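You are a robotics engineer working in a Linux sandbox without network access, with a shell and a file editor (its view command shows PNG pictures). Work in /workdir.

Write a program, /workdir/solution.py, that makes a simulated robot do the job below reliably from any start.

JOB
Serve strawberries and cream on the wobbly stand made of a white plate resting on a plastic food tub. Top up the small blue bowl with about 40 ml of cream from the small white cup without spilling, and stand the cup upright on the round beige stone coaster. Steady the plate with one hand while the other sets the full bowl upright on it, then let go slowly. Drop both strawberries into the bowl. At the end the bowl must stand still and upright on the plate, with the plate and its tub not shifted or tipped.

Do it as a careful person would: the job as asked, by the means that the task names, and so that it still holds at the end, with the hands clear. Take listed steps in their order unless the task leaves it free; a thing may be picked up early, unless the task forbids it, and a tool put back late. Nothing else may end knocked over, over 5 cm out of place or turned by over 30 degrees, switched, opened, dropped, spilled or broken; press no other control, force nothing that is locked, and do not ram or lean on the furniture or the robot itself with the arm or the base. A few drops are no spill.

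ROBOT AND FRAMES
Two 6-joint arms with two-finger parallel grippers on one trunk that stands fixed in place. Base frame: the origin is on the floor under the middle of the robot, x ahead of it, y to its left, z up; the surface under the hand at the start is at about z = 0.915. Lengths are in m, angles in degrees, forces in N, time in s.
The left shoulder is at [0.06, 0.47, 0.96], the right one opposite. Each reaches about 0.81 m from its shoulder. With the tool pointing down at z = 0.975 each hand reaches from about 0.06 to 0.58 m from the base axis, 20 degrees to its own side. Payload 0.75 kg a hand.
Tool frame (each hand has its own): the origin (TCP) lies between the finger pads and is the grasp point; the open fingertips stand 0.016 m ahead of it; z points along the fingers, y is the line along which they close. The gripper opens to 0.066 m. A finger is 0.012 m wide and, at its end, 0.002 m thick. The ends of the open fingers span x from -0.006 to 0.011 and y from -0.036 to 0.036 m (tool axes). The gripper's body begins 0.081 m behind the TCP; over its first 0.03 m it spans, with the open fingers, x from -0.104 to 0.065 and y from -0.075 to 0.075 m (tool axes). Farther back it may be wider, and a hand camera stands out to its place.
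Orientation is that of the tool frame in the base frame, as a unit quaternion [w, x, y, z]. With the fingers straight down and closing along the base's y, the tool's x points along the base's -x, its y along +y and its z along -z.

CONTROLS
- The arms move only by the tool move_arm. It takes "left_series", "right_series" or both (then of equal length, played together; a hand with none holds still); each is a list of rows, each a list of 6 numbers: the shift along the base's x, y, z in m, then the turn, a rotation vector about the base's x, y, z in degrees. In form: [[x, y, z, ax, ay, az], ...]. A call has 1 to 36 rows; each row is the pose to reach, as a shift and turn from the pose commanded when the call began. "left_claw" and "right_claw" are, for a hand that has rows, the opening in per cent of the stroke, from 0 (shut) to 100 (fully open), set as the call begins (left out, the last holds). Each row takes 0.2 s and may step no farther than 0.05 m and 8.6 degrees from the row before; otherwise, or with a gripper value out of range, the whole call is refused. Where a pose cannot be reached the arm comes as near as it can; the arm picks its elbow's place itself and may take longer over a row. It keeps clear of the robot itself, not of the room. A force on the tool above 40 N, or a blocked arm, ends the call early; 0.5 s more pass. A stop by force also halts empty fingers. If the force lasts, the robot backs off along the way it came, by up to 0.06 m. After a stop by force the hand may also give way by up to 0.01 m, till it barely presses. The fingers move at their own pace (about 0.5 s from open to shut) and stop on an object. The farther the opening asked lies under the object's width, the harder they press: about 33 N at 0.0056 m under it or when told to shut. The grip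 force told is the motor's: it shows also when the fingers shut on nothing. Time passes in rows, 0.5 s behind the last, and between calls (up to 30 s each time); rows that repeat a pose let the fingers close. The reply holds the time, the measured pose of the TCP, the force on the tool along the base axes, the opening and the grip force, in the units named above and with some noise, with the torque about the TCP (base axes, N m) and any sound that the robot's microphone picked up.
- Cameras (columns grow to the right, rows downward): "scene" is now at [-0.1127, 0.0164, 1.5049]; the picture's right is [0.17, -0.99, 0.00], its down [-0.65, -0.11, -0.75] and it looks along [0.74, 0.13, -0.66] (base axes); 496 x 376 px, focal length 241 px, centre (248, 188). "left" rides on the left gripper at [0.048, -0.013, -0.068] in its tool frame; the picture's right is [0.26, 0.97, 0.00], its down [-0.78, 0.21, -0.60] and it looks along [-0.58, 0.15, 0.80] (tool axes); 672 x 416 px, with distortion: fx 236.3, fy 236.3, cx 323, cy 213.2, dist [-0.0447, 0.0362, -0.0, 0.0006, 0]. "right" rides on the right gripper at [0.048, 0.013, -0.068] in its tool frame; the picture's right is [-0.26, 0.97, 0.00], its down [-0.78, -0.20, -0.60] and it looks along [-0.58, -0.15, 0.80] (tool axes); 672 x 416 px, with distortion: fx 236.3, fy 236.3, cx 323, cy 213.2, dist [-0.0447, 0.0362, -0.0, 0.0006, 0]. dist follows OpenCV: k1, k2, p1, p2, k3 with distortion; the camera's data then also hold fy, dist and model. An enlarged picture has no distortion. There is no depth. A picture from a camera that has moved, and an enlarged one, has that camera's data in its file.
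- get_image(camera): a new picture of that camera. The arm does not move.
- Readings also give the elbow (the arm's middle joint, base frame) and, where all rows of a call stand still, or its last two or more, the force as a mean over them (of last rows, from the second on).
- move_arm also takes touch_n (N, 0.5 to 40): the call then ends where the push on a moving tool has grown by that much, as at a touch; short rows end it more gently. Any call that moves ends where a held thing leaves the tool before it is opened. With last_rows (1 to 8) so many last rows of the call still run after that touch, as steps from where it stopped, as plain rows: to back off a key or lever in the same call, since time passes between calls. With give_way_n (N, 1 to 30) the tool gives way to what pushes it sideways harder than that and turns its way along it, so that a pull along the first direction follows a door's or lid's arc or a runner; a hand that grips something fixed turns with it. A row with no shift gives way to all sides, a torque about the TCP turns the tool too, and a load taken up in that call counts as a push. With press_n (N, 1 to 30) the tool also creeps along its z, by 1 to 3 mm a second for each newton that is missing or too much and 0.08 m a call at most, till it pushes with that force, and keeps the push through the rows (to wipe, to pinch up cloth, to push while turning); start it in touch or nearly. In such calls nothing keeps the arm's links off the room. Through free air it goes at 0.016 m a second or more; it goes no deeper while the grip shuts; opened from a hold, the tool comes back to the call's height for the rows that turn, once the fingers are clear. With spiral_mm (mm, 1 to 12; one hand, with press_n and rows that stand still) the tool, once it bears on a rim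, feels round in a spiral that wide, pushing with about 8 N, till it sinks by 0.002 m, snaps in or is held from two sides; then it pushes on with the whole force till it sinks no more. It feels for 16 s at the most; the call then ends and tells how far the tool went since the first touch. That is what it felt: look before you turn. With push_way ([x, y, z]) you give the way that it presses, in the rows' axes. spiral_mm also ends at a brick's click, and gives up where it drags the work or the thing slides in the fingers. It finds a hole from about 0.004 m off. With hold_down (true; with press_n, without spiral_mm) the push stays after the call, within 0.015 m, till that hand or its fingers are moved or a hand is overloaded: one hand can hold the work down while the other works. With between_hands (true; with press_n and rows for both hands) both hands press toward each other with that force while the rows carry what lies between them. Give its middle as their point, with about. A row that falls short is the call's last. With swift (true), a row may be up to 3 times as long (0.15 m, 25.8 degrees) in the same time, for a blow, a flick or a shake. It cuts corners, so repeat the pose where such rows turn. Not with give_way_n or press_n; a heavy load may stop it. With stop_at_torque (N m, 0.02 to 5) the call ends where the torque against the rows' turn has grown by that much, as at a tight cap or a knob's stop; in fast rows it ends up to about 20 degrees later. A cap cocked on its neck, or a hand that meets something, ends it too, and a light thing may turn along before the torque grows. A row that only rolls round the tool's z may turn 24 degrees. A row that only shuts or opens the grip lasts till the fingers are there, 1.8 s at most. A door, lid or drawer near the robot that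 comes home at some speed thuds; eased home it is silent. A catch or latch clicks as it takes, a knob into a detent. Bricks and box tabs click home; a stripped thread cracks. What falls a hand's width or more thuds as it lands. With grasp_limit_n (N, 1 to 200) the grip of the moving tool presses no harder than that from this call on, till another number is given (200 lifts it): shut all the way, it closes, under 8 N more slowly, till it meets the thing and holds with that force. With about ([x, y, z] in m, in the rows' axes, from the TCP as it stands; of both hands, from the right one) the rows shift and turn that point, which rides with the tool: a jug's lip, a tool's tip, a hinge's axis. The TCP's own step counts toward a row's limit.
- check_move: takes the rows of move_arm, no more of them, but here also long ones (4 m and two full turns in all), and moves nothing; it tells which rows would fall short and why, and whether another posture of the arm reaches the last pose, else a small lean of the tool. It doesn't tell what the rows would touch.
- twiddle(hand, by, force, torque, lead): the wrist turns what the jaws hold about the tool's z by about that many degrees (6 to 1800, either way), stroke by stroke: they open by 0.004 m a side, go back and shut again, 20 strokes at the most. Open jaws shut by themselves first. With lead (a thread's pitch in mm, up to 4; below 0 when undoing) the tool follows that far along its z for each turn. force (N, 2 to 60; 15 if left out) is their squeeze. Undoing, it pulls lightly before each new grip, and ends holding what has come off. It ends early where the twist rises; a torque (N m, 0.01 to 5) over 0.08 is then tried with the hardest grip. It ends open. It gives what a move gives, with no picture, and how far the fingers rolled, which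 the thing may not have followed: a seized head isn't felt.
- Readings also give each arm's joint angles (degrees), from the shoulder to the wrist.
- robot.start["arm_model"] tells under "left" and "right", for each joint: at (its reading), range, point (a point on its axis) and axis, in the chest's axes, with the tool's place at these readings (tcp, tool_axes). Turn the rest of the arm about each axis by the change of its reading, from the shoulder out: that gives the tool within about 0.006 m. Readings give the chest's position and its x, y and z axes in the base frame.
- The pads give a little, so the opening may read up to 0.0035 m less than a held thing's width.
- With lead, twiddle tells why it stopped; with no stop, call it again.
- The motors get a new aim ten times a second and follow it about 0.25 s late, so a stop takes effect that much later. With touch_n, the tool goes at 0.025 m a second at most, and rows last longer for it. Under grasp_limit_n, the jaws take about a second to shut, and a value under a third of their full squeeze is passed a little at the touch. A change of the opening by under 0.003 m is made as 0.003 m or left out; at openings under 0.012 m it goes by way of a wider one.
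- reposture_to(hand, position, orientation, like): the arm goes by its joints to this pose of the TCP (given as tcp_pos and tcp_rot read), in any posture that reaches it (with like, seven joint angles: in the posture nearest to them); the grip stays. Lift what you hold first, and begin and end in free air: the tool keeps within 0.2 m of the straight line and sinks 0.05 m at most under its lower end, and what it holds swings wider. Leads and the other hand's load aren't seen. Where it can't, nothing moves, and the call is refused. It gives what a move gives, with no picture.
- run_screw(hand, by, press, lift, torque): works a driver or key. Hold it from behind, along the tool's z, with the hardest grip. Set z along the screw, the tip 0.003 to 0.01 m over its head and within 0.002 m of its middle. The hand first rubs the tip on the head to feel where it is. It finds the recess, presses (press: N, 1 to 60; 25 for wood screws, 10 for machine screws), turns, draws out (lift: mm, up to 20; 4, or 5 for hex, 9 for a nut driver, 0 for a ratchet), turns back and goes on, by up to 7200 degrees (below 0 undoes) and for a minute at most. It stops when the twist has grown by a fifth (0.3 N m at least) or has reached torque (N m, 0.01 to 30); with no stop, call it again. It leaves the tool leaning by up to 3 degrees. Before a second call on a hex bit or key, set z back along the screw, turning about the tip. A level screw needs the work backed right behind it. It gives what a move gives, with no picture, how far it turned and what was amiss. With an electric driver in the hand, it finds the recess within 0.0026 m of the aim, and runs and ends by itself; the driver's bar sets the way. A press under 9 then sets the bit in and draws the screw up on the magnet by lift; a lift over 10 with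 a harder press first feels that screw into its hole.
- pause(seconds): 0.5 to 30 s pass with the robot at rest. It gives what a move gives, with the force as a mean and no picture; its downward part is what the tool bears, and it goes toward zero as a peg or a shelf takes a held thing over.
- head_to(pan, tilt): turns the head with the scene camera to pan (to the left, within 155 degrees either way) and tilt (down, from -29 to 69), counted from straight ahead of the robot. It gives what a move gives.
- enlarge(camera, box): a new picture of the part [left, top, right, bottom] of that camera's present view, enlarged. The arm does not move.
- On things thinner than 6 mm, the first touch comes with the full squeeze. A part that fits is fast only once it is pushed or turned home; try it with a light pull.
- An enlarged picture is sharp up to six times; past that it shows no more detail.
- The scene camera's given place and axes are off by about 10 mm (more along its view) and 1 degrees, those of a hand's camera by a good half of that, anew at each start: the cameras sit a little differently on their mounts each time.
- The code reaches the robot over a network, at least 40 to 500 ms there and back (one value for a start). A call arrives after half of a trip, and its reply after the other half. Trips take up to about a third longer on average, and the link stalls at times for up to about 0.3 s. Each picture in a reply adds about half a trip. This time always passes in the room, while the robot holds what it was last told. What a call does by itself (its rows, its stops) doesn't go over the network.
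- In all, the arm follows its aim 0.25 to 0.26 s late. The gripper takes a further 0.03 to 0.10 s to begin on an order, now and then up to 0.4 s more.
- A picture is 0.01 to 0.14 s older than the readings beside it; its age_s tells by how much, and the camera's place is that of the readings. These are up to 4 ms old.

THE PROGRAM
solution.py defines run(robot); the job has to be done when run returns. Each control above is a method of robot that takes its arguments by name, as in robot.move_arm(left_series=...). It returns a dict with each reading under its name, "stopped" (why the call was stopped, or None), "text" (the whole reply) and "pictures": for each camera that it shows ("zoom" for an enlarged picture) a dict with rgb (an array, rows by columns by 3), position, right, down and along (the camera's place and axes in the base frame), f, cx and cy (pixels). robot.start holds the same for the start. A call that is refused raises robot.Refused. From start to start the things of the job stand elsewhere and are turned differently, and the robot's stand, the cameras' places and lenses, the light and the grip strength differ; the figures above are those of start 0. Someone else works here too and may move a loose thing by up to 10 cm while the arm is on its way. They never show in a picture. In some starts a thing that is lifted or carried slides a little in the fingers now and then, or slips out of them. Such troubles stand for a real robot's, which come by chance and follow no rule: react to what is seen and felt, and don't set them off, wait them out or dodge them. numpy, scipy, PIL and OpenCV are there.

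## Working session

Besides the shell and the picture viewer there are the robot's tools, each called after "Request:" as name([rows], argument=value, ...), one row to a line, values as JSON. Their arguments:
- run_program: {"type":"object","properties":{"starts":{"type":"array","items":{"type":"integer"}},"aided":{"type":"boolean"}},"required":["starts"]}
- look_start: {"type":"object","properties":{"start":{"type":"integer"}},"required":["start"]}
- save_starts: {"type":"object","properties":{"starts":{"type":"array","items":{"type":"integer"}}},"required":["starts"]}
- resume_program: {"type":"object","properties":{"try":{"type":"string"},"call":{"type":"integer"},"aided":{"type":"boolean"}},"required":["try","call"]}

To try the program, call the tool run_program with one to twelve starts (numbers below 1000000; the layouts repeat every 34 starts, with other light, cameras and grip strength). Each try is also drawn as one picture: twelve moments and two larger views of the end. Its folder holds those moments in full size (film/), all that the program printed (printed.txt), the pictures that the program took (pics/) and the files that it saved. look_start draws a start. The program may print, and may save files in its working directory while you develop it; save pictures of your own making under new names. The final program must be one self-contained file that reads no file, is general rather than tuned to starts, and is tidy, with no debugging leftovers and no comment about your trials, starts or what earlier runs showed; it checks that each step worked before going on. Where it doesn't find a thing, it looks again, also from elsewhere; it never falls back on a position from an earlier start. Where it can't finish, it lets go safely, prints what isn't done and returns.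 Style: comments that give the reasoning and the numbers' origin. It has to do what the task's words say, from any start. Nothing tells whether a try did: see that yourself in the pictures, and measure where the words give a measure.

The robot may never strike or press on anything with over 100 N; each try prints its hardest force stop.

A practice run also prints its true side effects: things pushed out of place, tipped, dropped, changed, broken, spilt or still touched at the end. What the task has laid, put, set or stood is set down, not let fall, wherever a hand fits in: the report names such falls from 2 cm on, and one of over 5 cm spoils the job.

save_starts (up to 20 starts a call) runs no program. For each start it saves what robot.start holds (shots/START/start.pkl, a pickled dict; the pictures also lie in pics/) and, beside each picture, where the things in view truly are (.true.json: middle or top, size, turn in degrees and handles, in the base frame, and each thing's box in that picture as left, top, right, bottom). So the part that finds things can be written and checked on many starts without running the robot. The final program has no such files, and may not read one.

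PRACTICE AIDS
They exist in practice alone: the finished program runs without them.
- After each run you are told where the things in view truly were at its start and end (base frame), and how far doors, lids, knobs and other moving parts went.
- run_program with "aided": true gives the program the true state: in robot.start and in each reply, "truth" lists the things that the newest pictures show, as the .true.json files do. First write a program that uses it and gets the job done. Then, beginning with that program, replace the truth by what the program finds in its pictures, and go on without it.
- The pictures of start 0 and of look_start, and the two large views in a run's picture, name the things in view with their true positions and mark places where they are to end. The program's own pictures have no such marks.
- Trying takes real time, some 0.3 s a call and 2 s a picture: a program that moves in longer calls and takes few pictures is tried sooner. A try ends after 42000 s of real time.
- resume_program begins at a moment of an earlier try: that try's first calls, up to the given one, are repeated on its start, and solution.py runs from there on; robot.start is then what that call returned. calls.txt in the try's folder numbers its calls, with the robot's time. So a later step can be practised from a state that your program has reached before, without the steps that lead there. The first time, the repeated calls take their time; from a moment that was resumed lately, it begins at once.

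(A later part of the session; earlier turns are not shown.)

Request:
run_program(starts=[5,25,40,3,4,7,8,9,11,12,13,14], aided=true)

```text
start 5: the program ran to its end; ended at 482 s after 270 calls; force stops 0; side effects: none; picture: runs/017_start5/film.png
truly, at the start (base frame, m): toothpick cup middle [0.718, -0.394, 0.94], turned -7.0 degrees; meal bowl middle [0.547, -0.28, 0.945], turned 118.0 degrees; sandstone coaster middle [0.67, -0.22, 0.918], turned 90.0 degrees; side plate middle [0.51, -0.09, 0.988], turned 90.0 degrees; hulled strawberry middle [0.47, 0.27, 0.933], turned 90.0 degrees; hulled strawberry middle [0.5, 0.15, 0.933], turned 90.0 degrees; television plug middle [0.405, -0.774, 0.994], turned -180.0 degrees; television middle [0.51, -0.685, 1.093], turned 90.0 degrees; bread roll middle [0.548, 0.48, 0.962]; television cord middle [0.436, -0.642, 0.933]; coupon book middle [0.555, 0.515, 0.937], turned 74.0 degrees; crossword book middle [0.55, 0.485, 0.921], turned 78.0 degrees
truly, at the end (base frame, m): toothpick cup middle [0.673, -0.221, 0.947], turned 52.0 degrees; meal bowl middle [0.51, -0.087, 1.013], turned 147.0 degrees; sandstone coaster middle [0.67, -0.22, 0.918], turned 90.0 degrees; side plate middle [0.51, -0.088, 0.988], turned 91.0 degrees; hulled strawberry middle [0.528, -0.092, 1.011], turned 64.0 degrees; hulled strawberry middle [0.492, -0.087, 1.016], turned 75.0 degrees; television cord middle [0.436, -0.642, 0.933]; television middle [0.51, -0.685, 1.093], turned 90.0 degrees; bread roll middle [0.548, 0.48, 0.962]; coupon book middle [0.555, 0.515, 0.937], turned 74.0 degrees; crossword book middle [0.55, 0.485, 0.921], turned 78.0 degrees
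truly, parts that move: television power button slides from 0 (shut) to 2 (open) mm: -0 at the start, -0 to -0 on the way, -0 at the end; island linen top drawer slides from 0 (shut) to 400 (open) mm: 0 at the start, 0 to 0 on the way, 0 at the end; island pan drawer slides from 0 (shut) to 400 (open) mm: 0 at the start, 0 to 0 on the way, 0 at the end
Poured 39 ml of cream.
The strawberries and cream are served.

start 25: the program ran to its end; ended at 484 s after 252 calls; force stops 0; side effects: none; picture: runs/017_start25/film.png
truly, at the start (base frame, m): toothpick cup middle [0.597, -0.433, 0.94], turned -36.0 degrees; meal bowl middle [0.297, -0.18, 0.945], turned 88.0 degrees; sandstone coaster middle [0.57, -0.22, 0.918], turned 90.0 degrees; side plate middle [0.41, -0.09, 0.988], turned 90.0 degrees; hulled strawberry middle [0.37, 0.27, 0.933], turned 90.0 degrees; hulled strawberry middle [0.4, 0.15, 0.933], turned 90.0 degrees; television middle [0.408, -0.687, 1.093], turned 90.0 degrees; television plug middle [0.305, -0.773, 0.994], turned -180.0 degrees; bread roll middle [0.448, 0.48, 0.962]; television cord middle [0.335, -0.642, 0.933]; coupon book middle [0.455, 0.515, 0.937], turned 74.0 degrees; crossword book middle [0.45, 0.485, 0.921], turned 78.0 degrees
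truly, at the end (base frame, m): toothpick cup middle [0.578, -0.23, 0.947], turned 35.0 degrees; meal bowl middle [0.413, -0.085, 1.013], turned 86.0 degrees; sandstone coaster middle [0.57, -0.22, 0.918], turned 90.0 degrees; side plate middle [0.411, -0.089, 0.988], turned 90.0 degrees; hulled strawberry middle [0.395, -0.092, 1.017], turned 84.0 degrees; hulled strawberry middle [0.434, -0.092, 1.016], turned 134.0 degrees; television middle [0.408, -0.687, 1.093], turned 90.0 degrees; television cord middle [0.335, -0.642, 0.933]; television plug middle [0.305, -0.773, 0.994], turned -180.0 degrees; bread roll middle [0.448, 0.48, 0.962]; coupon book middle [0.455, 0.515, 0.937], turned 74.0 degrees; crossword book middle [0.45, 0.485, 0.921], turned 78.0 degrees
truly, parts that move: television power button slides from 0 (shut) to 2 (open) mm: -0 at the start, -0 to -0 on the way, -0 at the end; island linen top drawer slides from 0 (shut) to 400 (open) mm: 0 at the start, 0 to 0 on the way, 0 at the end; remote power button slides from 0 (shut) to 2 (open) mm: -0 at the start, -0 to -0 on the way, -0 at the end; island pan drawer slides from 0 (shut) to 400 (open) mm: 0 at the start, 0 to 0 on the way, 0 at the end
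Trouble: the right camera does not show the cup where it was.
Trouble: the right camera does not show the cup where it was.
Poured 39 ml of cream.
The strawberries and cream are served.

start 40: the program ran to its end; ended at 495 s after 239 calls; force stops 0; side effects: none; picture: runs/017_start40/film.png
truly, at the start (base frame, m): toothpick cup middle [0.604, -0.42, 0.94], turned 16.0 degrees; meal bowl middle [0.451, -0.335, 0.945], turned -102.0 degrees; sandstone coaster middle [0.67, -0.32, 0.918], turned 90.0 degrees; side plate middle [0.51, -0.19, 0.988], turned 90.0 degrees; hulled strawberry middle [0.47, 0.17, 0.933], turned 90.0 degrees; hulled strawberry middle [0.5, 0.05, 0.933], turned 90.0 degrees; bread roll middle [0.548, 0.38, 0.962]; coupon book middle [0.555, 0.415, 0.937], turned 74.0 degrees; television power button middle [0.51, -0.494, 1.005], slid to -0.0 (shut 0.0, open 0.002); food tub middle [0.51, -0.19, 0.945], turned 90.0 degrees; crossword book middle [0.55, 0.385, 0.921], turned 78.0 degrees
truly, at the end (base frame, m): toothpick cup middle [0.671, -0.32, 0.947], turned 78.0 degrees; meal bowl middle [0.508, -0.188, 1.013], turned -85.0 degrees; sandstone coaster middle [0.67, -0.32, 0.918], turned 90.0 degrees; side plate middle [0.509, -0.189, 0.988], turned 90.0 degrees; hulled strawberry middle [0.488, -0.189, 1.012], turned 153.0 degrees; hulled strawberry middle [0.524, -0.18, 1.017], turned 76.0 degrees; television cord middle [0.436, -0.742, 0.933]; television middle [0.51, -0.785, 1.093], turned 90.0 degrees; bread roll middle [0.548, 0.38, 0.962]; coupon book middle [0.555, 0.415, 0.937], turned 74.0 degrees; television plug middle [0.405, -0.874, 0.994], turned -180.0 degrees; crossword book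 middle [0.55, 0.385, 0.921], turned 78.0 degrees
truly, parts that move: television power button slides from 0 (shut) to 2 (open) mm: -0 at the start, -0 to -0 on the way, -0 at the end; island linen top drawer slides from 0 (shut) to 400 (open) mm: 0 at the start, 0 to 0 on the way, 0 at the end; island pan drawer slides from 0 (shut) to 400 (open) mm: 0 at the start, 0 to 0 on the way, 0 at the end
Poured 40 ml of cream.
The strawberries and cream are served.

start 3: the program ran to its end; ended at 351 s after 215 calls; force stops 0; side effects: none; picture: runs/017_start3/film.png
truly, at the start (base frame, m): toothpick cup middle [0.561, -0.246, 0.94], turned 55.0 degrees; meal bowl middle [0.424, -0.156, 0.945], turned 121.0 degrees; sandstone coaster middle [0.57, -0.12, 0.918], turned 90.0 degrees; side plate middle [0.41, 0.01, 0.988], turned 90.0 degrees; hulled strawberry middle [0.37, 0.37, 0.933], turned 90.0 degrees; hulled strawberry middle [0.4, 0.25, 0.933], turned 90.0 degrees; television plug middle [0.305, -0.673, 0.994], turned -180.0 degrees; television middle [0.41, -0.585, 1.093], turned 90.0 degrees; television cord middle [0.336, -0.541, 0.933]; food tub middle [0.41, 0.01, 0.945], turned 90.0 degrees; soda maker middle [0.473, -0.99, 1.12], turned 90.0 degrees; wrapped straw middle [0.57, 0.19, 0.918], turned 82.0 degrees
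truly, at the end (base frame, m): toothpick cup middle [0.585, -0.119, 0.947], turned 102.0 degrees; meal bowl middle [0.412, 0.015, 1.013], turned 152.0 degrees; sandstone coaster middle [0.57, -0.12, 0.918], turned 90.0 degrees; side plate middle [0.41, 0.012, 0.988], turned 90.0 degrees; hulled strawberry middle [0.403, 0.002, 1.017], turned 54.0 degrees; hulled strawberry middle [0.418, 0.032, 1.017], turned 33.0 degrees; television middle [0.41, -0.585, 1.093], turned 90.0 degrees; television plug middle [0.305, -0.673, 0.994], turned -180.0 degrees; television cord middle [0.336, -0.541, 0.933]; bread roll middle [0.448, 0.58, 0.962]; crossword book middle [0.45, 0.585, 0.921], turned 78.0 degrees; coupon book middle [0.455, 0.615, 0.937], turned 74.0 degrees
truly, parts that move: television power button slides from 0 (shut) to 2 (open) mm: -0 at the start, -0 to -0 on the way, -0 at the end; island linen top drawer slides from 0 (shut) to 400 (open) mm: 0 at the start, 0 to 0 on the way, 0 at the end; island pan drawer slides from 0 (shut) to 400 (open) mm: 0 at the start, 0 to 0 on the way, 0 at the end
Poured 40 ml of cream.
The strawberries and cream are served.

start 4: the program ran to its end; ended at 350 s after 218 calls; force stops 0; side effects: none; picture: runs/017_start4/film.png
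truly, at the start (base frame, m): toothpick cup middle [0.66, -0.402, 0.94], turned -15.0 degrees; meal bowl middle [0.499, -0.292, 0.945], turned -80.0 degrees; sandstone coaster middle [0.67, -0.22, 0.918], turned 90.0 degrees; side plate middle [0.51, -0.09, 0.988], turned 90.0 degrees; hulled strawberry middle [0.47, 0.27, 0.933], turned 90.0 degrees; hulled strawberry middle [0.5, 0.15, 0.933], turned 90.0 degrees; television plug middle [0.405, -0.774, 0.994], turned -180.0 degrees; television middle [0.51, -0.685, 1.093], turned 90.0 degrees; bread roll middle [0.548, 0.48, 0.962]; coupon book middle [0.555, 0.515, 0.937], turned 74.0 degrees; crossword book middle [0.55, 0.485, 0.921], turned 78.0 degrees; television cord middle [0.436, -0.642, 0.933]
truly, at the end (base frame, m): toothpick cup middle [0.675, -0.22, 0.947], turned 59.0 degrees; meal bowl middle [0.515, -0.085, 1.013], turned -56.0 degrees; sandstone coaster middle [0.67, -0.22, 0.918], turned 90.0 degrees; side plate middle [0.51, -0.089, 0.988], turned 90.0 degrees; hulled strawberry middle [0.534, -0.092, 1.012], turned -6.0 degrees; hulled strawberry middle [0.5, -0.094, 1.017], turned 26.0 degrees; television cord middle [0.436, -0.642, 0.933]; television middle [0.51, -0.685, 1.093], turned 90.0 degrees; bread roll middle [0.548, 0.48, 0.962]; coupon book middle [0.555, 0.515, 0.937], turned 74.0 degrees; crossword book middle [0.55, 0.485, 0.921], turned 78.0 degrees
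truly, parts that move: television power button slides from 0 (shut) to 2 (open) mm: -0 at the start, -0 to -0 on the way, -0 at the end; island linen top drawer slides from 0 (shut) to 400 (open) mm: 0 at the start, 0 to 0 on the way, 0 at the end; remote power button slides from 0 (shut) to 2 (open) mm: -0 at the start, -0 to -0 on the way, -0 at the end; island pan drawer slides from 0 (shut) to 400 (open) mm: 0 at the start, 0 to 0 on the way, 0 at the end
Poured 41 ml of cream.
The strawberries and cream are served.

start 7: the program ran to its end; ended at 140 s after 97 calls; force stops 0; side effects: spilled 18 ml or g; toothpick cup was dropped, not set down; something was spilt; picture: runs/017_start7/film.png
truly, at the start (base frame, m): toothpick cup middle [0.651, -0.343, 0.94], turned -21.0 degrees; meal bowl middle [0.442, -0.31, 0.945], turned 129.0 degrees; sandstone coaster middle [0.67, -0.22, 0.918], turned 90.0 degrees; side plate middle [0.51, -0.09, 0.988], turned 90.0 degrees; hulled strawberry middle [0.47, 0.27, 0.933], turned 90.0 degrees; hulled strawberry middle [0.5, 0.15, 0.933], turned 90.0 degrees; lid middle [0.51, -0.09, 0.973], turned 90.0 degrees; bread roll middle [0.548, 0.48, 0.962]; television power button middle [0.51, -0.394, 1.005], slid to -0.0 (shut 0.0, open 0.002); food tub middle [0.51, -0.09, 0.945], turned 90.0 degrees; coupon book middle [0.555, 0.515, 0.937], turned 74.0 degrees; crossword book middle [0.55, 0.485, 0.921], turned 78.0 degrees
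truly, at the end (base frame, m): toothpick cup middle [0.391, -0.421, 0.94], turned 38.0 degrees; meal bowl middle [0.38, -0.343, 0.945], turned 136.0 degrees; sandstone coaster middle [0.67, -0.22, 0.918], turned 90.0 degrees; side plate middle [0.51, -0.09, 0.988], turned 90.0 degrees; hulled strawberry middle [0.47, 0.27, 0.933], turned 90.0 degrees; hulled strawberry middle [0.5, 0.15, 0.933], turned 90.0 degrees; television cord middle [0.436, -0.642, 0.933]; television middle [0.51, -0.685, 1.093], turned 90.0 degrees; television plug middle [0.405, -0.774, 0.994], turned -180.0 degrees; bread roll middle [0.548, 0.48, 0.962]; coupon book middle [0.555, 0.515, 0.937], turned 74.0 degrees; crossword book middle [0.55, 0.485, 0.921], turned 78.0 degrees
truly, parts that move: television power button slides from 0 (shut) to 2 (open) mm: -0 at the start, -0 to -0 on the way, -0 at the end; island linen top drawer slides from 0 (shut) to 400 (open) mm: 0 at the start, 0 to 0 on the way, 0 at the end
Trouble: the right camera does not show the bowl where it was.
Trouble: the right camera does not show the bowl where it was.
Trouble: the right arm stopped: stopped in row 12 (right hand): the held thing left the tool; the commanded pose is now the measured one.
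Trouble: there is no room for the hand.
Trouble: there is no room for the hand.
Trouble: there is no room for the hand.
Not done: topping up the bowl, standing the cup on the coaster, setting the bowl on the plate, dropping the first strawberry in, dropping the second strawberry in, checking the result.

start 8: the program ran to its end; ended at 391 s after 213 calls; force stops 0; side effects: none; picture: runs/017_start8/film.png
truly, at the start (base frame, m): toothpick cup middle [0.589, -0.407, 0.94], turned 42.0 degrees; meal bowl middle [0.435, -0.265, 0.945], turned 142.0 degrees; sandstone coaster middle [0.57, -0.22, 0.918], turned 90.0 degrees; side plate middle [0.41, -0.09, 0.988], turned 90.0 degrees; hulled strawberry middle [0.37, 0.27, 0.933], turned 90.0 degrees; hulled strawberry middle [0.4, 0.15, 0.933], turned 90.0 degrees; bread roll middle [0.448, 0.48, 0.962]; coupon book middle [0.455, 0.515, 0.937], turned 74.0 degrees; crossword book middle [0.45, 0.485, 0.921], turned 78.0 degrees; food tub middle [0.41, -0.09, 0.945], turned 90.0 degrees
truly, at the end (base frame, m): toothpick cup middle [0.584, -0.22, 0.947], turned 111.0 degrees; meal bowl middle [0.412, -0.085, 1.013], turned 171.0 degrees; sandstone coaster middle [0.57, -0.22, 0.918], turned 90.0 degrees; side plate middle [0.411, -0.089, 0.988], turned 90.0 degrees; hulled strawberry middle [0.406, -0.066, 1.016], turned 93.0 degrees; hulled strawberry middle [0.424, -0.098, 1.016], turned 40.0 degrees; television middle [0.41, -0.685, 1.093], turned 90.0 degrees; television cord middle [0.336, -0.641, 0.933]; bread roll middle [0.448, 0.48, 0.962]; television plug middle [0.305, -0.773, 0.994], turned -180.0 degrees; coupon book middle [0.455, 0.515, 0.937], turned 74.0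 degrees; crossword book middle [0.45, 0.485, 0.921], turned 78.0 degrees
truly, parts that move: television power button slides from 0 (shut) to 2 (open) mm: -0 at the start, -0 to -0 on the way, -0 at the end; island linen top drawer slides from 0 (shut) to 400 (open) mm: 0 at the start, 0 to 0 on the way, 0 at the end; remote power button slides from 0 (shut) to 2 (open) mm: -0 at the start, -0 to -0 on the way, -0 at the end; island pan drawer slides from 0 (shut) to 400 (open) mm: 0 at the start, 0 to 0 on the way, 0 at the end
Poured 39 ml of cream.
The strawberries and cream are served.

start 9: the program ran to its end; ended at 362 s after 213 calls; force stops 0; side effects: none; picture: runs/017_start9/film.png
truly, at the start (base frame, m): toothpick cup middle [0.6, -0.34, 0.94], turned -22.0 degrees; meal bowl middle [0.42, -0.296, 0.945], turned 103.0 degrees; sandstone coaster middle [0.67, -0.22, 0.918], turned 90.0 degrees; side plate middle [0.51, -0.09, 0.988], turned 90.0 degrees; hulled strawberry middle [0.47, 0.27, 0.933], turned 90.0 degrees; hulled strawberry middle [0.5, 0.15, 0.933], turned 90.0 degrees; bread roll middle [0.548, 0.48, 0.962]; television power button middle [0.51, -0.394, 1.005], slid to -0.0 (shut 0.0, open 0.002); coupon book middle [0.555, 0.515, 0.937], turned 74.0 degrees; food tub middle [0.51, -0.09, 0.945], turned 90.0 degrees; crossword book middle [0.55, 0.485, 0.921], turned 78.0 degrees
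truly, at the end (base frame, m): toothpick cup middle [0.674, -0.218, 0.947], turned 60.0 degrees; meal bowl middle [0.511, -0.092, 1.013], turned 125.0 degrees; sandstone coaster middle [0.67, -0.22, 0.918], turned 90.0 degrees; side plate middle [0.51, -0.09, 0.988], turned 90.0 degrees; hulled strawberry middle [0.529, -0.096, 1.016], turned 32.0 degrees; hulled strawberry middle [0.497, -0.085, 1.016], turned 64.0 degrees; television cord middle [0.436, -0.642, 0.933]; television middle [0.51, -0.685, 1.093], turned 90.0 degrees; bread roll middle [0.548, 0.48, 0.962]; coupon book middle [0.555, 0.515, 0.937], turned 74.0 degrees; crossword book middle [0.55, 0.485, 0.921], turned 78.0 degrees
truly, parts that move: television power button slides from 0 (shut) to 2 (open) mm: -0 at the start, -0 to -0 on the way, -0 at the end; island linen top drawer slides from 0 (shut) to 400 (open) mm: 0 at the start, 0 to 0 on the way, 0 at the end; island pan drawer slides from 0 (shut) to 400 (open) mm: 0 at the start, 0 to 0 on the way, 0 at the end
Poured 39 ml of cream.
The strawberries and cream are served.

start 11: the program ran to its end; ended at 409 s after 224 calls; force stops 0; side effects: none; picture: runs/017_start11/film.png
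truly, at the start (base frame, m): toothpick cup middle [0.663, -0.364, 0.94], turned 33.0 degrees; meal bowl middle [0.442, -0.256, 0.945], turned 125.0 degrees; sandstone coaster middle [0.67, -0.22, 0.918], turned 90.0 degrees; side plate middle [0.51, -0.09, 0.988], turned 90.0 degrees; hulled strawberry middle [0.47, 0.27, 0.933], turned 90.0 degrees; hulled strawberry middle [0.5, 0.15, 0.933], turned 90.0 degrees; television plug middle [0.405, -0.774, 0.994], turned -180.0 degrees; television middle [0.51, -0.685, 1.093], turned 90.0 degrees; bread roll middle [0.548, 0.48, 0.962]; television cord middle [0.436, -0.642, 0.933]; coupon book middle [0.555, 0.515, 0.937], turned 74.0 degrees; crossword book middle [0.55, 0.485, 0.921], turned 78.0 degrees
truly, at the end (base frame, m): toothpick cup middle [0.673, -0.22, 0.947], turned 95.0 degrees; meal bowl middle [0.513, -0.088, 1.013], turned 146.0 degrees; sandstone coaster middle [0.67, -0.22, 0.918], turned 90.0 degrees; side plate middle [0.51, -0.09, 0.988], turned 90.0 degrees; hulled strawberry middle [0.531, -0.087, 1.011], turned -3.0 degrees; hulled strawberry middle [0.491, -0.09, 1.017], turned 46.0 degrees; television cord middle [0.436, -0.642, 0.933]; television middle [0.51, -0.685, 1.093], turned 90.0 degrees; television plug middle [0.405, -0.774, 0.994], turned -180.0 degrees; bread roll middle [0.548, 0.48, 0.962]; coupon book middle [0.555, 0.515, 0.937], turned 74.0 degrees; crossword book middle [0.55, 0.485, 0.921], turned 78.0 degrees
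truly, parts that move: television power button slides from 0 (shut) to 2 (open) mm: -0 at the start, -0 to -0 on the way, -0 at the end; island linen top drawer slides from 0 (shut) to 400 (open) mm: 0 at the start, 0 to 0 on the way, 0 at the end; remote power button slides from 0 (shut) to 2 (open) mm: -0 at the start, -0 to -0 on the way, -0 at the end; island pan drawer slides from 0 (shut) to 400 (open) mm: 0 at the start, 0 to 0 on the way, 0 at the end
Trouble: the right camera does not show the cup where it was.
Poured 40 ml of cream.
The strawberries and cream are served.

start 12: the program ran to its end; ended at 380 s after 213 calls; force stops 0; side effects: none; picture: runs/017_start12/film.png
truly, at the start (base frame, m): toothpick cup middle [0.589, -0.252, 0.94], turned -54.0 degrees; meal bowl middle [0.401, -0.124, 0.945], turned 178.0 degrees; sandstone coaster middle [0.57, -0.12, 0.918], turned 90.0 degrees; side plate middle [0.41, 0.01, 0.988], turned 90.0 degrees; hulled strawberry middle [0.37, 0.37, 0.933], turned 90.0 degrees; hulled strawberry middle [0.4, 0.25, 0.933], turned 90.0 degrees; television plug middle [0.305, -0.673, 0.994], turned -180.0 degrees; television middle [0.412, -0.585, 1.093], turned 90.0 degrees; bread roll middle [0.448, 0.58, 0.962]; television cord middle [0.336, -0.542, 0.933]; crossword book middle [0.45, 0.585, 0.921], turned 78.0 degrees; coupon book middle [0.455, 0.615, 0.937], turned 74.0 degrees; soda maker middle [0.473, -0.99, 1.12], turned 90.0 degrees
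truly, at the end (base frame, m): toothpick cup middle [0.572, -0.12, 0.947], turned 11.0 degrees; meal bowl middle [0.411, 0.014, 1.013], turned -161.0 degrees; sandstone coaster middle [0.57, -0.12, 0.918], turned 90.0 degrees; side plate middle [0.41, 0.011, 0.988], turned 90.0 degrees; hulled strawberry middle [0.411, -0.006, 1.012], turned 48.0 degrees; hulled strawberry middle [0.394, 0.027, 1.017], turned 1.0 degrees; television middle [0.412, -0.585, 1.093], turned 90.0 degrees; television plug middle [0.305, -0.673, 0.994], turned -180.0 degrees; television cord middle [0.336, -0.542, 0.933]; bread roll middle [0.448, 0.58, 0.962]; crossword book middle [0.45, 0.585, 0.921], turned 78.0 degrees; coupon book middle [0.455, 0.615, 0.937], turned 74.0 degrees
truly, parts that move: television power button slides from 0 (shut) to 2 (open) mm: -0 at the start, -0 to -0 on the way, -0 at the end; island linen top drawer slides from 0 (shut) to 400 (open) mm: 0 at the start, 0 to 0 on the way, 0 at the end; island pan drawer slides from 0 (shut) to 400 (open) mm: 0 at the start, 0 to 0 on the way, 0 at the end
Poured 41 ml of cream.
The strawberries and cream are served.

start 13: the program ran to its end; ended at 366 s after 211 calls; force stops 0; side effects: none; picture: runs/017_start13/film.png
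truly, at the start (base frame, m): toothpick cup middle [0.611, -0.333, 0.94], turned 11.0 degrees; meal bowl middle [0.419, -0.321, 0.945], turned 130.0 degrees; sandstone coaster middle [0.67, -0.22, 0.918], turned 90.0 degrees; side plate middle [0.51, -0.09, 0.988], turned 90.0 degrees; hulled strawberry middle [0.47, 0.27, 0.933], turned 90.0 degrees; hulled strawberry middle [0.5, 0.15, 0.933], turned 90.0 degrees; lid middle [0.51, -0.09, 0.973], turned 90.0 degrees; bread roll middle [0.548, 0.48, 0.962]; food tub middle [0.51, -0.09, 0.945], turned 90.0 degrees; coupon book middle [0.555, 0.515, 0.937], turned 74.0 degrees; crossword book middle [0.55, 0.485, 0.921], turned 78.0 degrees
truly, at the end (base frame, m): toothpick cup middle [0.672, -0.22, 0.947], turned 88.0 degrees; meal bowl middle [0.513, -0.086, 1.013], turned 145.0 degrees; sandstone coaster middle [0.67, -0.22, 0.918], turned 90.0 degrees; side plate middle [0.51, -0.088, 0.988], turned 90.0 degrees; hulled strawberry middle [0.527, -0.08, 1.017], turned 18.0 degrees; hulled strawberry middle [0.496, -0.08, 1.017], turned 155.0 degrees; television cord middle [0.436, -0.642, 0.933]; television middle [0.51, -0.685, 1.093], turned 90.0 degrees; bread roll middle [0.548, 0.48, 0.962]; coupon book middle [0.555, 0.515, 0.937], turned 74.0 degrees; crossword book middle [0.55, 0.485, 0.921], turned 78.0 degrees
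truly, parts that move: television power button slides from 0 (shut) to 2 (open) mm: -0 at the start, -0 to -0 on the way, -0 at the end; island linen top drawer slides from 0 (shut) to 400 (open) mm: 0 at the start, 0 to 0 on the way, 0 at the end; island pan drawer slides from 0 (shut) to 400 (open) mm: 0 at the start, 0 to 0 on the way, 0 at the end
Poured 41 ml of cream.
The strawberries and cream are served.

start 14: the program ran to its end; ended at 364 s after 207 calls; force stops 0; side effects: none; picture: runs/017_start14/film.png
truly, at the start (base frame, m): toothpick cup middle [0.598, -0.3, 0.94], turned 40.0 degrees; meal bowl middle [0.415, -0.278, 0.945], turned 177.0 degrees; sandstone coaster middle [0.57, -0.17, 0.918], turned 90.0 degrees; side plate middle [0.41, -0.04, 0.988], turned 90.0 degrees; hulled strawberry middle [0.37, 0.32, 0.933], turned 90.0 degrees; hulled strawberry middle [0.4, 0.2, 0.933], turned 90.0 degrees; television plug middle [0.305, -0.723, 0.994], turned -180.0 degrees; television middle [0.409, -0.636, 1.093], turned 90.0 degrees; bread roll middle [0.448, 0.53, 0.962]; television cord middle [0.336, -0.592, 0.933]; coupon book middle [0.455, 0.565, 0.937], turned 74.0 degrees; crossword book middle [0.45, 0.535, 0.921], turned 78.0 degrees; soda maker middle [0.473, -1.04, 1.12], turned 90.0 degrees
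truly, at the end (base frame, m): toothpick cup middle [0.578, -0.179, 0.947], turned 92.0 degrees; meal bowl middle [0.411, -0.035, 1.013], turned -105.0 degrees; sandstone coaster middle [0.57, -0.17, 0.918], turned 90.0 degrees; side plate middle [0.41, -0.039, 0.988], turned 90.0 degrees; hulled strawberry middle [0.397, -0.023, 1.017], turned 18.0 degrees; hulled strawberry middle [0.424, -0.046, 1.017], turned 97.0 degrees; television middle [0.409, -0.636, 1.093], turned 90.0 degrees; television cord middle [0.336, -0.592, 0.933]; television plug middle [0.305, -0.723, 0.994], turned -180.0 degrees; bread roll middle [0.448, 0.53, 0.962]; coupon book middle [0.455, 0.565, 0.937], turned 74.0 degrees; crossword book middle [0.45, 0.535, 0.921], turned 78.0 degrees
truly, parts that move: television power button slides from 0 (shut) to 2 (open) mm: -0 at the start, -0 to -0 on the way, -0 at the end; island linen top drawer slides from 0 (shut) to 400 (open) mm: 0 at the start, 0 to 0 on the way, 0 at the end; island pan drawer slides from 0 (shut) to 400 (open) mm: 0 at the start, 0 to 0 on the way, 0 at the end
Poured 41 ml of cream.
The strawberries and cream are served.
```

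```bash
cd /workdir; grep -v "pick merit\|review_\| error \|truth lid" runs/017_start7/log.txt | sed -n '/== take_cup/,$p' | cut -c1-175 | head -130
```

```text
[  13.3 c24] == take_cup (real 74)
[  13.3 c24] == introduce right (real 74)
[  13.3 c24] == overlook right plate (real 74)
[  23.4 c25]     grip r 0.0660 -> 0.066 0.1 tcp [ 196.2 -518.2 1141.7]
[  29.1 c26]     travel r to [ 386.6 -182.2 1149.1] [45. 80.] q [ 41.  12.  58.   0. 100.  -4.] miss [ 1.3 -1.   1.2] learnt [[-0.1, 0.1], [-0.0, -0.0]]
[  29.1 c27]   f010 calibrate sup 1.00 seen 1.00 score 0.39/0.17 chi 1 d [-1.1 -1.1 -4. ] [ 0.1  0.  -0.3]
[  29.1 c29]   f012 sight_plate sup 0.97 seen 0.92 score 0.34/0.04 chi 0 d [ 4.2 -1.3  0.7] [-0.1 -0.2 -0.1 -1.7 -0.6  0. ]
[  29.1 c29] == approach right cup     (real 106)
[  33.3 c30]     grip r 0.0660 -> 0.066 0.0 tcp [ 396.8 -188.2 1155.2]
[  40.0 c31]     travel r to [ 612.1 -312.6 1012.7] [-38.  46.] q [ 29.  30.  66. -43.  69.  77.] miss [ 0.7 -1.5  1.3] learnt [[-0.0, 0.0], [0.2, -0.2]]
[  40.0 c34]   f015 sight_cup sup 0.88 seen 1.00 score 0.30/0.04 chi 0 d [ 2.1  0.5 -0.2] [ 0.1  0.1  0.   0.5 -0.3 -0. ]
[  43.3 c35]     line r to [ 631.4 -327.4  987.6] [-38.  46.] miss [-0.6  0.7 -0.3] [0.  0.2 0.1]
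[  43.3 c36]   f016 sight_cup sup 0.87 seen 1.00 score 0.29/0.29 chi 0 d [-0.  -0.1  0. ] [-0. -0. -0.  0.  0. -0.]
[  45.6 c37]     line r to [ 645.2 -337.9  969.6] [-38.  46.] miss [ 0.  -0.4 -0.5] [ 0.   0.1 -0. ]
[  45.6 c38]   f017 sight_cup sup 0.76 seen 1.00 score 0.25/0.25 chi 0 d [-0.1  0.   0.1] [-0.  -0.   0.   0.1  0.  -0. ]
[  48.7 c39]     line r to [ 661.7 -350.6  948. ] [-38.  46.] miss [-0.3 -0.5  0.1] [-0.3  0.1 -0.1]
[  51.0 c40]       truth toothpick cup [ 651. -342.  940.] tilt 0
[  51.0 c40]     grip r 0.0000 -> 0.0558 33.1 tcp [ 661.7 -351.   948.3]
[  51.0 c41]   f018 check_load sup 0.99 seen 0.69 score 0.26/0.26 chi 0 d [-1.  -0.3  1. ] [ 0.  -0.8 -0.1]
[  51.0 c41]     load 0.0558 [23.4  0.5 23.8] foot [ 662.6 -351.1  915.3] axis [-0.1 -0. ]
[  53.9 c42]       truth toothpick cup [ 655. -346.  956.] tilt 0
[  53.9 c42]     line r to [ 661.7 -351.   998.3] [-38.  46.] miss [-1.1  1.4 -6. ] [ 0.1  0.6 -0.2]
[  55.2 c43]       truth toothpick cup [ 656. -347.  961.] tilt 0
[  55.2 c43]     line r to [ 661.7 -351.   998.3] [-38.  46.] miss [ 0.3  0.4 -0.5] [-0.2  0.3  0.4]
[  55.2 c44]       truth toothpick cup [ 656. -347.  962.] tilt 1
[  55.2 c44]   f019 check_load sup 0.58 seen 0.75 score 0.14/0.07 chi 28 d [ -7.3  -4.8 -13.1] [ 2.7  0.5 -2.6]
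[  55.2 c44]     load 0.0544 [23.4  0.5 23.8] foot [ 662.7 -351.2  965.2] axis [0.2 0.3]
[  55.2 c44] == pour  (real 203)
[  61.9 c45]       truth toothpick cup [ 555. -252. 1050.] tilt 0
[  67.4 c46]       truth toothpick cup [ 421. -321. 1006.] tilt 1
[  67.4 c46]     travel r to [ 427.7 -326.  1040.3] [27. 46.] q [ 19. -19. 124.  10.  31. -15.] miss [-0.2 -0.9  4.1] learnt [[-0.0, 0.2], [0.1, 0.0]]
[  67.4 c48]   f021 check_load sup 0.77 seen 0.80 score 0.20/0.10 chi 12 d [  1.3  -0.3 -11.6] [ 2.4  5.6 -2.1]
[  67.4 c48]     load 0.0544 [23.4  0.5 23.8] foot [ 427.2 -326.5 1011.4] axis [-0.5  0.2]
[  67.4 c49]   f022 sight_bowl sup 0.84 seen 0.37 score 0.11/0.02 chi 0 d [-1.2 -2.2 -1.8] [-0.  -0.1  0.4 -0.2 -0.4 -0.5]
[  71.8 c50]       truth toothpick cup [ 418. -316.  979.] tilt 21
[  71.8 c50]       truth meal bowl [ 431. -313.  954.] tilt 17
[  71.8 c50]     line r to [ 427.7 -326.  1015.3] [27. 46.] miss [0.5 0.8 0.7] [0.3 0.  0.4]
[  75.7 c51]       truth toothpick cup [ 404. -331.  986.] tilt 42
[  75.7 c51]       truth meal bowl [ 407. -327.  945.] tilt 0
[  75.7 c52]   f023 check_load sup 0.51 seen 0.81 score 0.11/0.07 chi 30 d [-4.7  7.8 -0.7] [ 0.5 -3.8  1.5]
[  75.7 c52]     load 0.052 [23.4  0.5 23.8] foot [ 413.1 -337.   989. ] axis [17.5 13.7]
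[  75.7 c53]   f024 sight_bowl sup 0.00 seen 0.40 score 0.00/0.00 chi 0 d [0. 0. 0.] [0. 0. 0. 0. 0. 0.]
[  75.7 c53] TROUBLE in sight the right camera does not show the bowl where it was
[  75.7 c53] == take_stock (real 381)
[  75.7 c54]   f025 check_load sup 0.70 seen 0.76 score 0.14/0.07 chi 26 d [ 22.3   1.  -13.4] [-2.5 10.8  1.2]
[  75.7 c54]     load 0.052 [23.4  0.5 23.8] foot [ 413.4 -336.9  989.5] axis [17.4 13.7]
[  82.5 c55]       truth toothpick cup [ 420. -318. 1001.] tilt 17
[  82.5 c55]     line r to [ 427.7 -326.  1040.3] [27. 46.] miss [-0.2 -0.5 -0.4] [ 0.1  0.1 -0. ]
[  82.5 c55] == tuck left (real 468)
[  82.5 c55] == stand_aside right bowl  (real 468)
[  87.4 c56]       truth toothpick cup [ 370. -420. 1061.] tilt 17
[  87.4 c56]     travel r to [ 377.5 -426.5 1099.9] [12. 46.] q [  5. -35. 124.   7.  47. -10.] miss [-0.5 -0.7 -0.3] learnt [[0.0, 0.0], [0.1, -0.0]]
[  87.4 c57]   f026 locate_plate sup 0.86 seen 1.00 score 0.33/0.33 chi 0 d [-0.2 -0.   0.2] 
[  87.4 c57]     located plate True [520.7 -96.4 978. ] vs truth [10.7 -6.4]
[  87.4 c58]   f027 locate_coast sup 0.86 seen 0.76 score 0.23/0.23 chi 1 d [-1.1  0.3  1.6] 
[  87.4 c58]     located coaster True [ 685.  -228.2  915. ] vs truth [15.  -8.2]
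[  87.4 c59]   f028 locate_bowl sup 0.13 seen 1.00 score 0.03/0.01 chi 0 d [-17.1   1.2   0. ] 
[  87.4 c61]   f029 seek_bowl sup 0.95 seen 1.00 score 0.35/0.09 chi 1 d [-8.1  7.2  2.1] 
[  87.4 c61]     located bowl True [ 415.9 -332.8  915. ] vs truth [ 8.9 -5.8]
[  87.4 c62]   f030 locate_straw sup 0.92 seen 1.00 score 0.35/0.35 chi 0 d [-0.1 -0.1 -0.8] 
[  87.4 c62]     located strawberry True [486.7 267.2 915. ] vs truth [16.7 -2.8]
[  87.4 c63]       truth toothpick cup [ 370. -421. 1061.] tilt 17
[  87.4 c63]   f031 locate_straw sup 0.94 seen 1.00 score 0.36/0.36 chi 0 d [-0.1  0.  -0.9] 
[  87.4 c63]     located strawberry True [516.9 146.  915. ] vs truth [16.9 -4. ]
[  87.4 c63] == top_up_bowl (real 542)
[  87.4 c63] == make_room_to_pour (real 542)
[  87.4 c63] == take_cup (real 543)
[  87.4 c63] == pour  (real 543)
[  94.9 c64]       truth toothpick cup [ 387. -338. 1002.] tilt 17
[  94.9 c64]     travel r to [ 394.6 -345.5 1040.3] [20. 46.] q [ 22. -26. 130.  -4.  32.   5.] miss [-0.5 -0.3  0.2] learnt [[0.1, -0.0], [0.2, -0.2]]
[  94.9 c66]   f033 check_load sup 0.66 seen 0.80 score 0.18/0.10 chi 29 d [  9.2  -2.1 -17.7] [-0.8  5.6  1.8]
[  94.9 c66]     load 0.0513 [23.4  0.5 23.8] foot [ 393.8 -345.6 1006.7] axis [-0.1 -0. ]
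[  94.9 c67]   f034 sight_bowl sup 0.81 seen 0.35 score 0.10/0.10 chi 0 d [-0.8  0.4  0.5] [ 0.  -0.1 -0.   0.1  0.1 -0.2]
[  99.3 c68]       truth toothpick cup [ 388. -337.  976.] tilt 17
[  99.3 c68]       truth meal bowl [ 395. -334.  945.] tilt 0
[  99.3 c68]     line r to [ 394.6 -345.5 1015.3] [20. 46.] miss [-0.4  1.5 -0.3] [-0.1  0.1  0.2]
[ 103.1 c69]       truth toothpick cup [ 373. -348.  983.] tilt 39
[ 103.1 c69]       truth meal bowl [ 379. -345.  945.] tilt 0
[ 103.1 c70]   f035 check_load sup 0.51 seen 0.70 score 0.11/0.09 chi 21 d [-9.8  4.3  3.1] [ -0.1 -10.4   2.4]
[ 103.1 c70]     load 0.0513 [23.4  0.5 23.8] foot [ 379.8 -352.8  988.9] axis [19.2 10.6]
[ 103.1 c71]   f036 sight_bowl sup 0.13 seen 0.35 score 0.01/0.00 chi 3 d [0.7 1.  1.3] [ 0.   0.2 -0.  -1.7  1.5  2.2]
[ 103.1 c71] TROUBLE in sight the right camera does not show the bowl where it was
[ 103.1 c71] == take_stock (real 703)
[ 103.1 c72]       truth toothpick cup [ 373. -348.  984.] tilt 39
[ 103.1 c72]   f037 check_load sup 0.62 seen 0.66 score 0.12/0.09 chi 25 d [-19.6   3.7  -9.8] [ 3.7 -3.7 -2.1]
[ 103.1 c72]     load 0.0513 [23.4  0.5 23.8] foot [ 379.9 -353.   989.1] axis [19.1 10.7]
[ 109.9 c73]       truth toothpick cup [ 389. -338. 1002.] tilt 17
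[ 109.9 c73]     line r to [ 394.6 -345.5 1040.3] [20. 46.] miss [-0.1  0.   0.3] [ 0.3  0.2 -0.3]
[ 109.9 c73] == tuck left (real 779)
[ 109.9 c73] == stand_aside right bowl  (real 779)
[ 114.0 c74]       truth toothpick cup [ 391. -421.  940.] tilt 0
[ 114.0 c74]       truth meal bowl [ 380. -343.  945.] tilt 0
[ 114.0 c74] STOPPED stopped in row 12 (right hand): the held thing left the tool; the commanded pose is now the measured one [(0.066, 0.0), (0.0, 24.1)]
[ 114.8 c75] TROUBLE in travel the right arm stopped: stopped in row 12 (right hand): the held thing left the tool; the commanded pose is now the measured one
[ 114.8 c75] == take_stock (real 856)
[ 114.8 c75] TROUBLE in check_load the cup is not in the hand
[ 114.8 c75] == tuck left (real 856)
[ 114.8 c75] == tuck right (real 856)
[ 120.1 c76]     travel r to [ 202.4 -523.  1142.6] [-21.  90.] q [-21. -37. 106.   0. 111.  -0.] miss [ 0.6 -1.8 -1.2] learnt [[-0.1, -0.1], [-0.0, -0.1]]
[ 120.1 c77]   f038 locate_plate sup 0.88 seen 1.00 score 0.34/0.34 chi 0 d [0.1 0.  0.2] 
[ 120.1 c77]     located plate True [520.8 -96.3 978. ] vs truth [10.8 -6.3]
[ 120.1 c78]   f039 locate_coast sup 0.81 seen 0.76 score 0.22/0.22 chi 0 d [ 1.7 -0.5  0.8] 
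[ 120.1 c78]     located coaster True [ 686.8 -228.7  915. ] vs truth [16.8 -8.7]
[ 120.1 c79]   f040 locate_bowl sup 0.19 seen 1.00 score 0.04/0.02 chi 0 d [-15.  -12.3   0.3] 
[ 120.1 c81]   f041 seek_bowl sup 0.90 seen 1.00 score 0.34/0.05 chi 1 d [-4.5  7.9  2.2] 
[ 120.1 c81]     located bowl True [ 387.5 -348.1  915. ] vs truth [ 7.5 -5.1]
[ 120.1 c83]   f042 seek_cup sup 0.73 seen 0.85 score 0.23/0.04 chi 1 d [-0.9  8.9  1.5] 
[ 120.1 c83]     located cup True [ 399.1 -427.1  915. ] vs truth [ 8.1 -6.1]
[ 120.1 c84]   f043 locate_straw sup 0.92 seen 1.00 score 0.35/0.35 chi 0 d [ 0.1  0.  -0.8] 
[ 120.1 c84]     located strawberry True [486.8 267.3 915. ] vs truth [16.8 -2.7]
[ 120.1 c85]   f044 locate_straw sup 0.98 seen 1.00 score 0.38/0.38 chi 0 d [ 0.  -0.  -0.9] 
[ 120.1 c85]     located strawberry True [516.9 146.  915. ] vs truth [16.9 -4. ]
[ 120.1 c85] == top_up_bowl (real 910)
[ 120.1 c85] == make_room_to_pour (real 910)
[ 120.1 c85] == take_cup (real 914)
[ 120.1 c85] == introduce right (real 914)
[ 120.1 c85] TROUBLE in pick there is no room for the hand
[ 120.1 c85] == take_stock (real 917)
[ 120.1 c85] == tuck left (real 917)
[ 120.1 c85] == tuck right (real 917)
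[ 120.1 c86]   f045 locate_plate sup 0.88 seen 1.00 score 0.34/0.34 chi 0 d [-0.1 -0.   0.2] 
[ 120.1 c86]     located plate True [520.7 -96.4 978. ] vs truth [10.7 -6.4]
[ 120.1 c87]   f046 locate_coast sup 0.81 seen 0.76 score 0.22/0.21 chi 0 d [-0.7  0.3  1.1] 
[ 120.1 c87]     located coaster True [ 686.  -228.4  915. ] vs truth [16.  -8.4]
[ 120.1 c88]   f047 locate_bowl sup 0.92 seen 1.00 score 0.34/0.34 chi 1 d [-0.1  0.   2.2] 
[ 120.1 c88]     located bowl True [ 387.5 -348.   915. ] vs truth [ 7.5 -5. ]
[ 120.1 c89]   f048 locate_cup sup 0.75 seen 0.85 score 0.24/0.24 chi 1 d [-0.2  0.2  1.8] 
[ 120.1 c89]     located cup True [ 398.8 -426.9  915. ] vs truth [ 7.8 -5.9]
[ 120.1 c90]   f049 locate_straw sup 0.91 seen 1.00 score 0.35/0.35 chi 0 d [-0.1 -0.1 -0.8] 
[ 120.1 c90]     located strawberry True [486.8 267.2 915. ] vs truth [16.8 -2.8]
```

```bash
cd /workdir && for s in 25 11; do grep -B2 "TROUBLE" runs/017_start$s/log.txt | cut -c1-170; done; grep -h "force " runs/017_start*/log.txt | cut -c1-100 | sort -k5 -n -r | head -8
```

```text
[  53.3 c40]     line r to [ 605.  -399.3  966.9] [-68.  39.] miss [ 0.4  1.6 -1. ] [-0.1  0.2 -0.1]
[  53.3 c41]   f018 sight_cup sup 0.59 seen 1.00 score 0.20/0.20 chi 1 d [-0.4 -0.8  0.2] [-0.1  0.1 -0.1  0.1 -0.3  0.1]
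[  53.3 c41] TROUBLE in sight the right camera does not show the cup where it was
--
[ 101.7 c60]     line r to [ 605.  -399.2  966.9] [-68.  39.] miss [-0.5 -0.7  0.7] [-0.1  0.2  0. ]
[ 101.7 c61]   f028 sight_cup sup 0.58 seen 1.00 score 0.19/0.18 chi 1 d [-0.6 -0.9  0.9] [-0.1  0.1 -0.   0.3 -0.3  0.1]
[ 101.7 c61] TROUBLE in sight the right camera does not show the cup where it was
[  53.2 c42]     line r to [ 655.2 -349.8  966.9] [-45.  39.] miss [0.1 0.  1.1] [-0.  -0.1  0. ]
[  53.2 c43]   f019 sight_cup sup 0.59 seen 1.00 score 0.18/0.18 chi 0 d [ 0.1 -0.   0.1] [-0.  -0.  -0.   0.2  0.1  0.1]
[  53.2 c43] TROUBLE in sight the right camera does not show the cup where it was
[ 333.0 c208]       force l 32 [ 20.1 -24.6   5.2] q [35.5 54.8 25.8]
[ 270.7 c160]       force r 32 [22.4 21.4  5.8] q [27.6 57.8 68.8]
[ 267.7 c158]       force r 32 [23.8 20.4  4.7] q [27.8 57.3 69.5]
```

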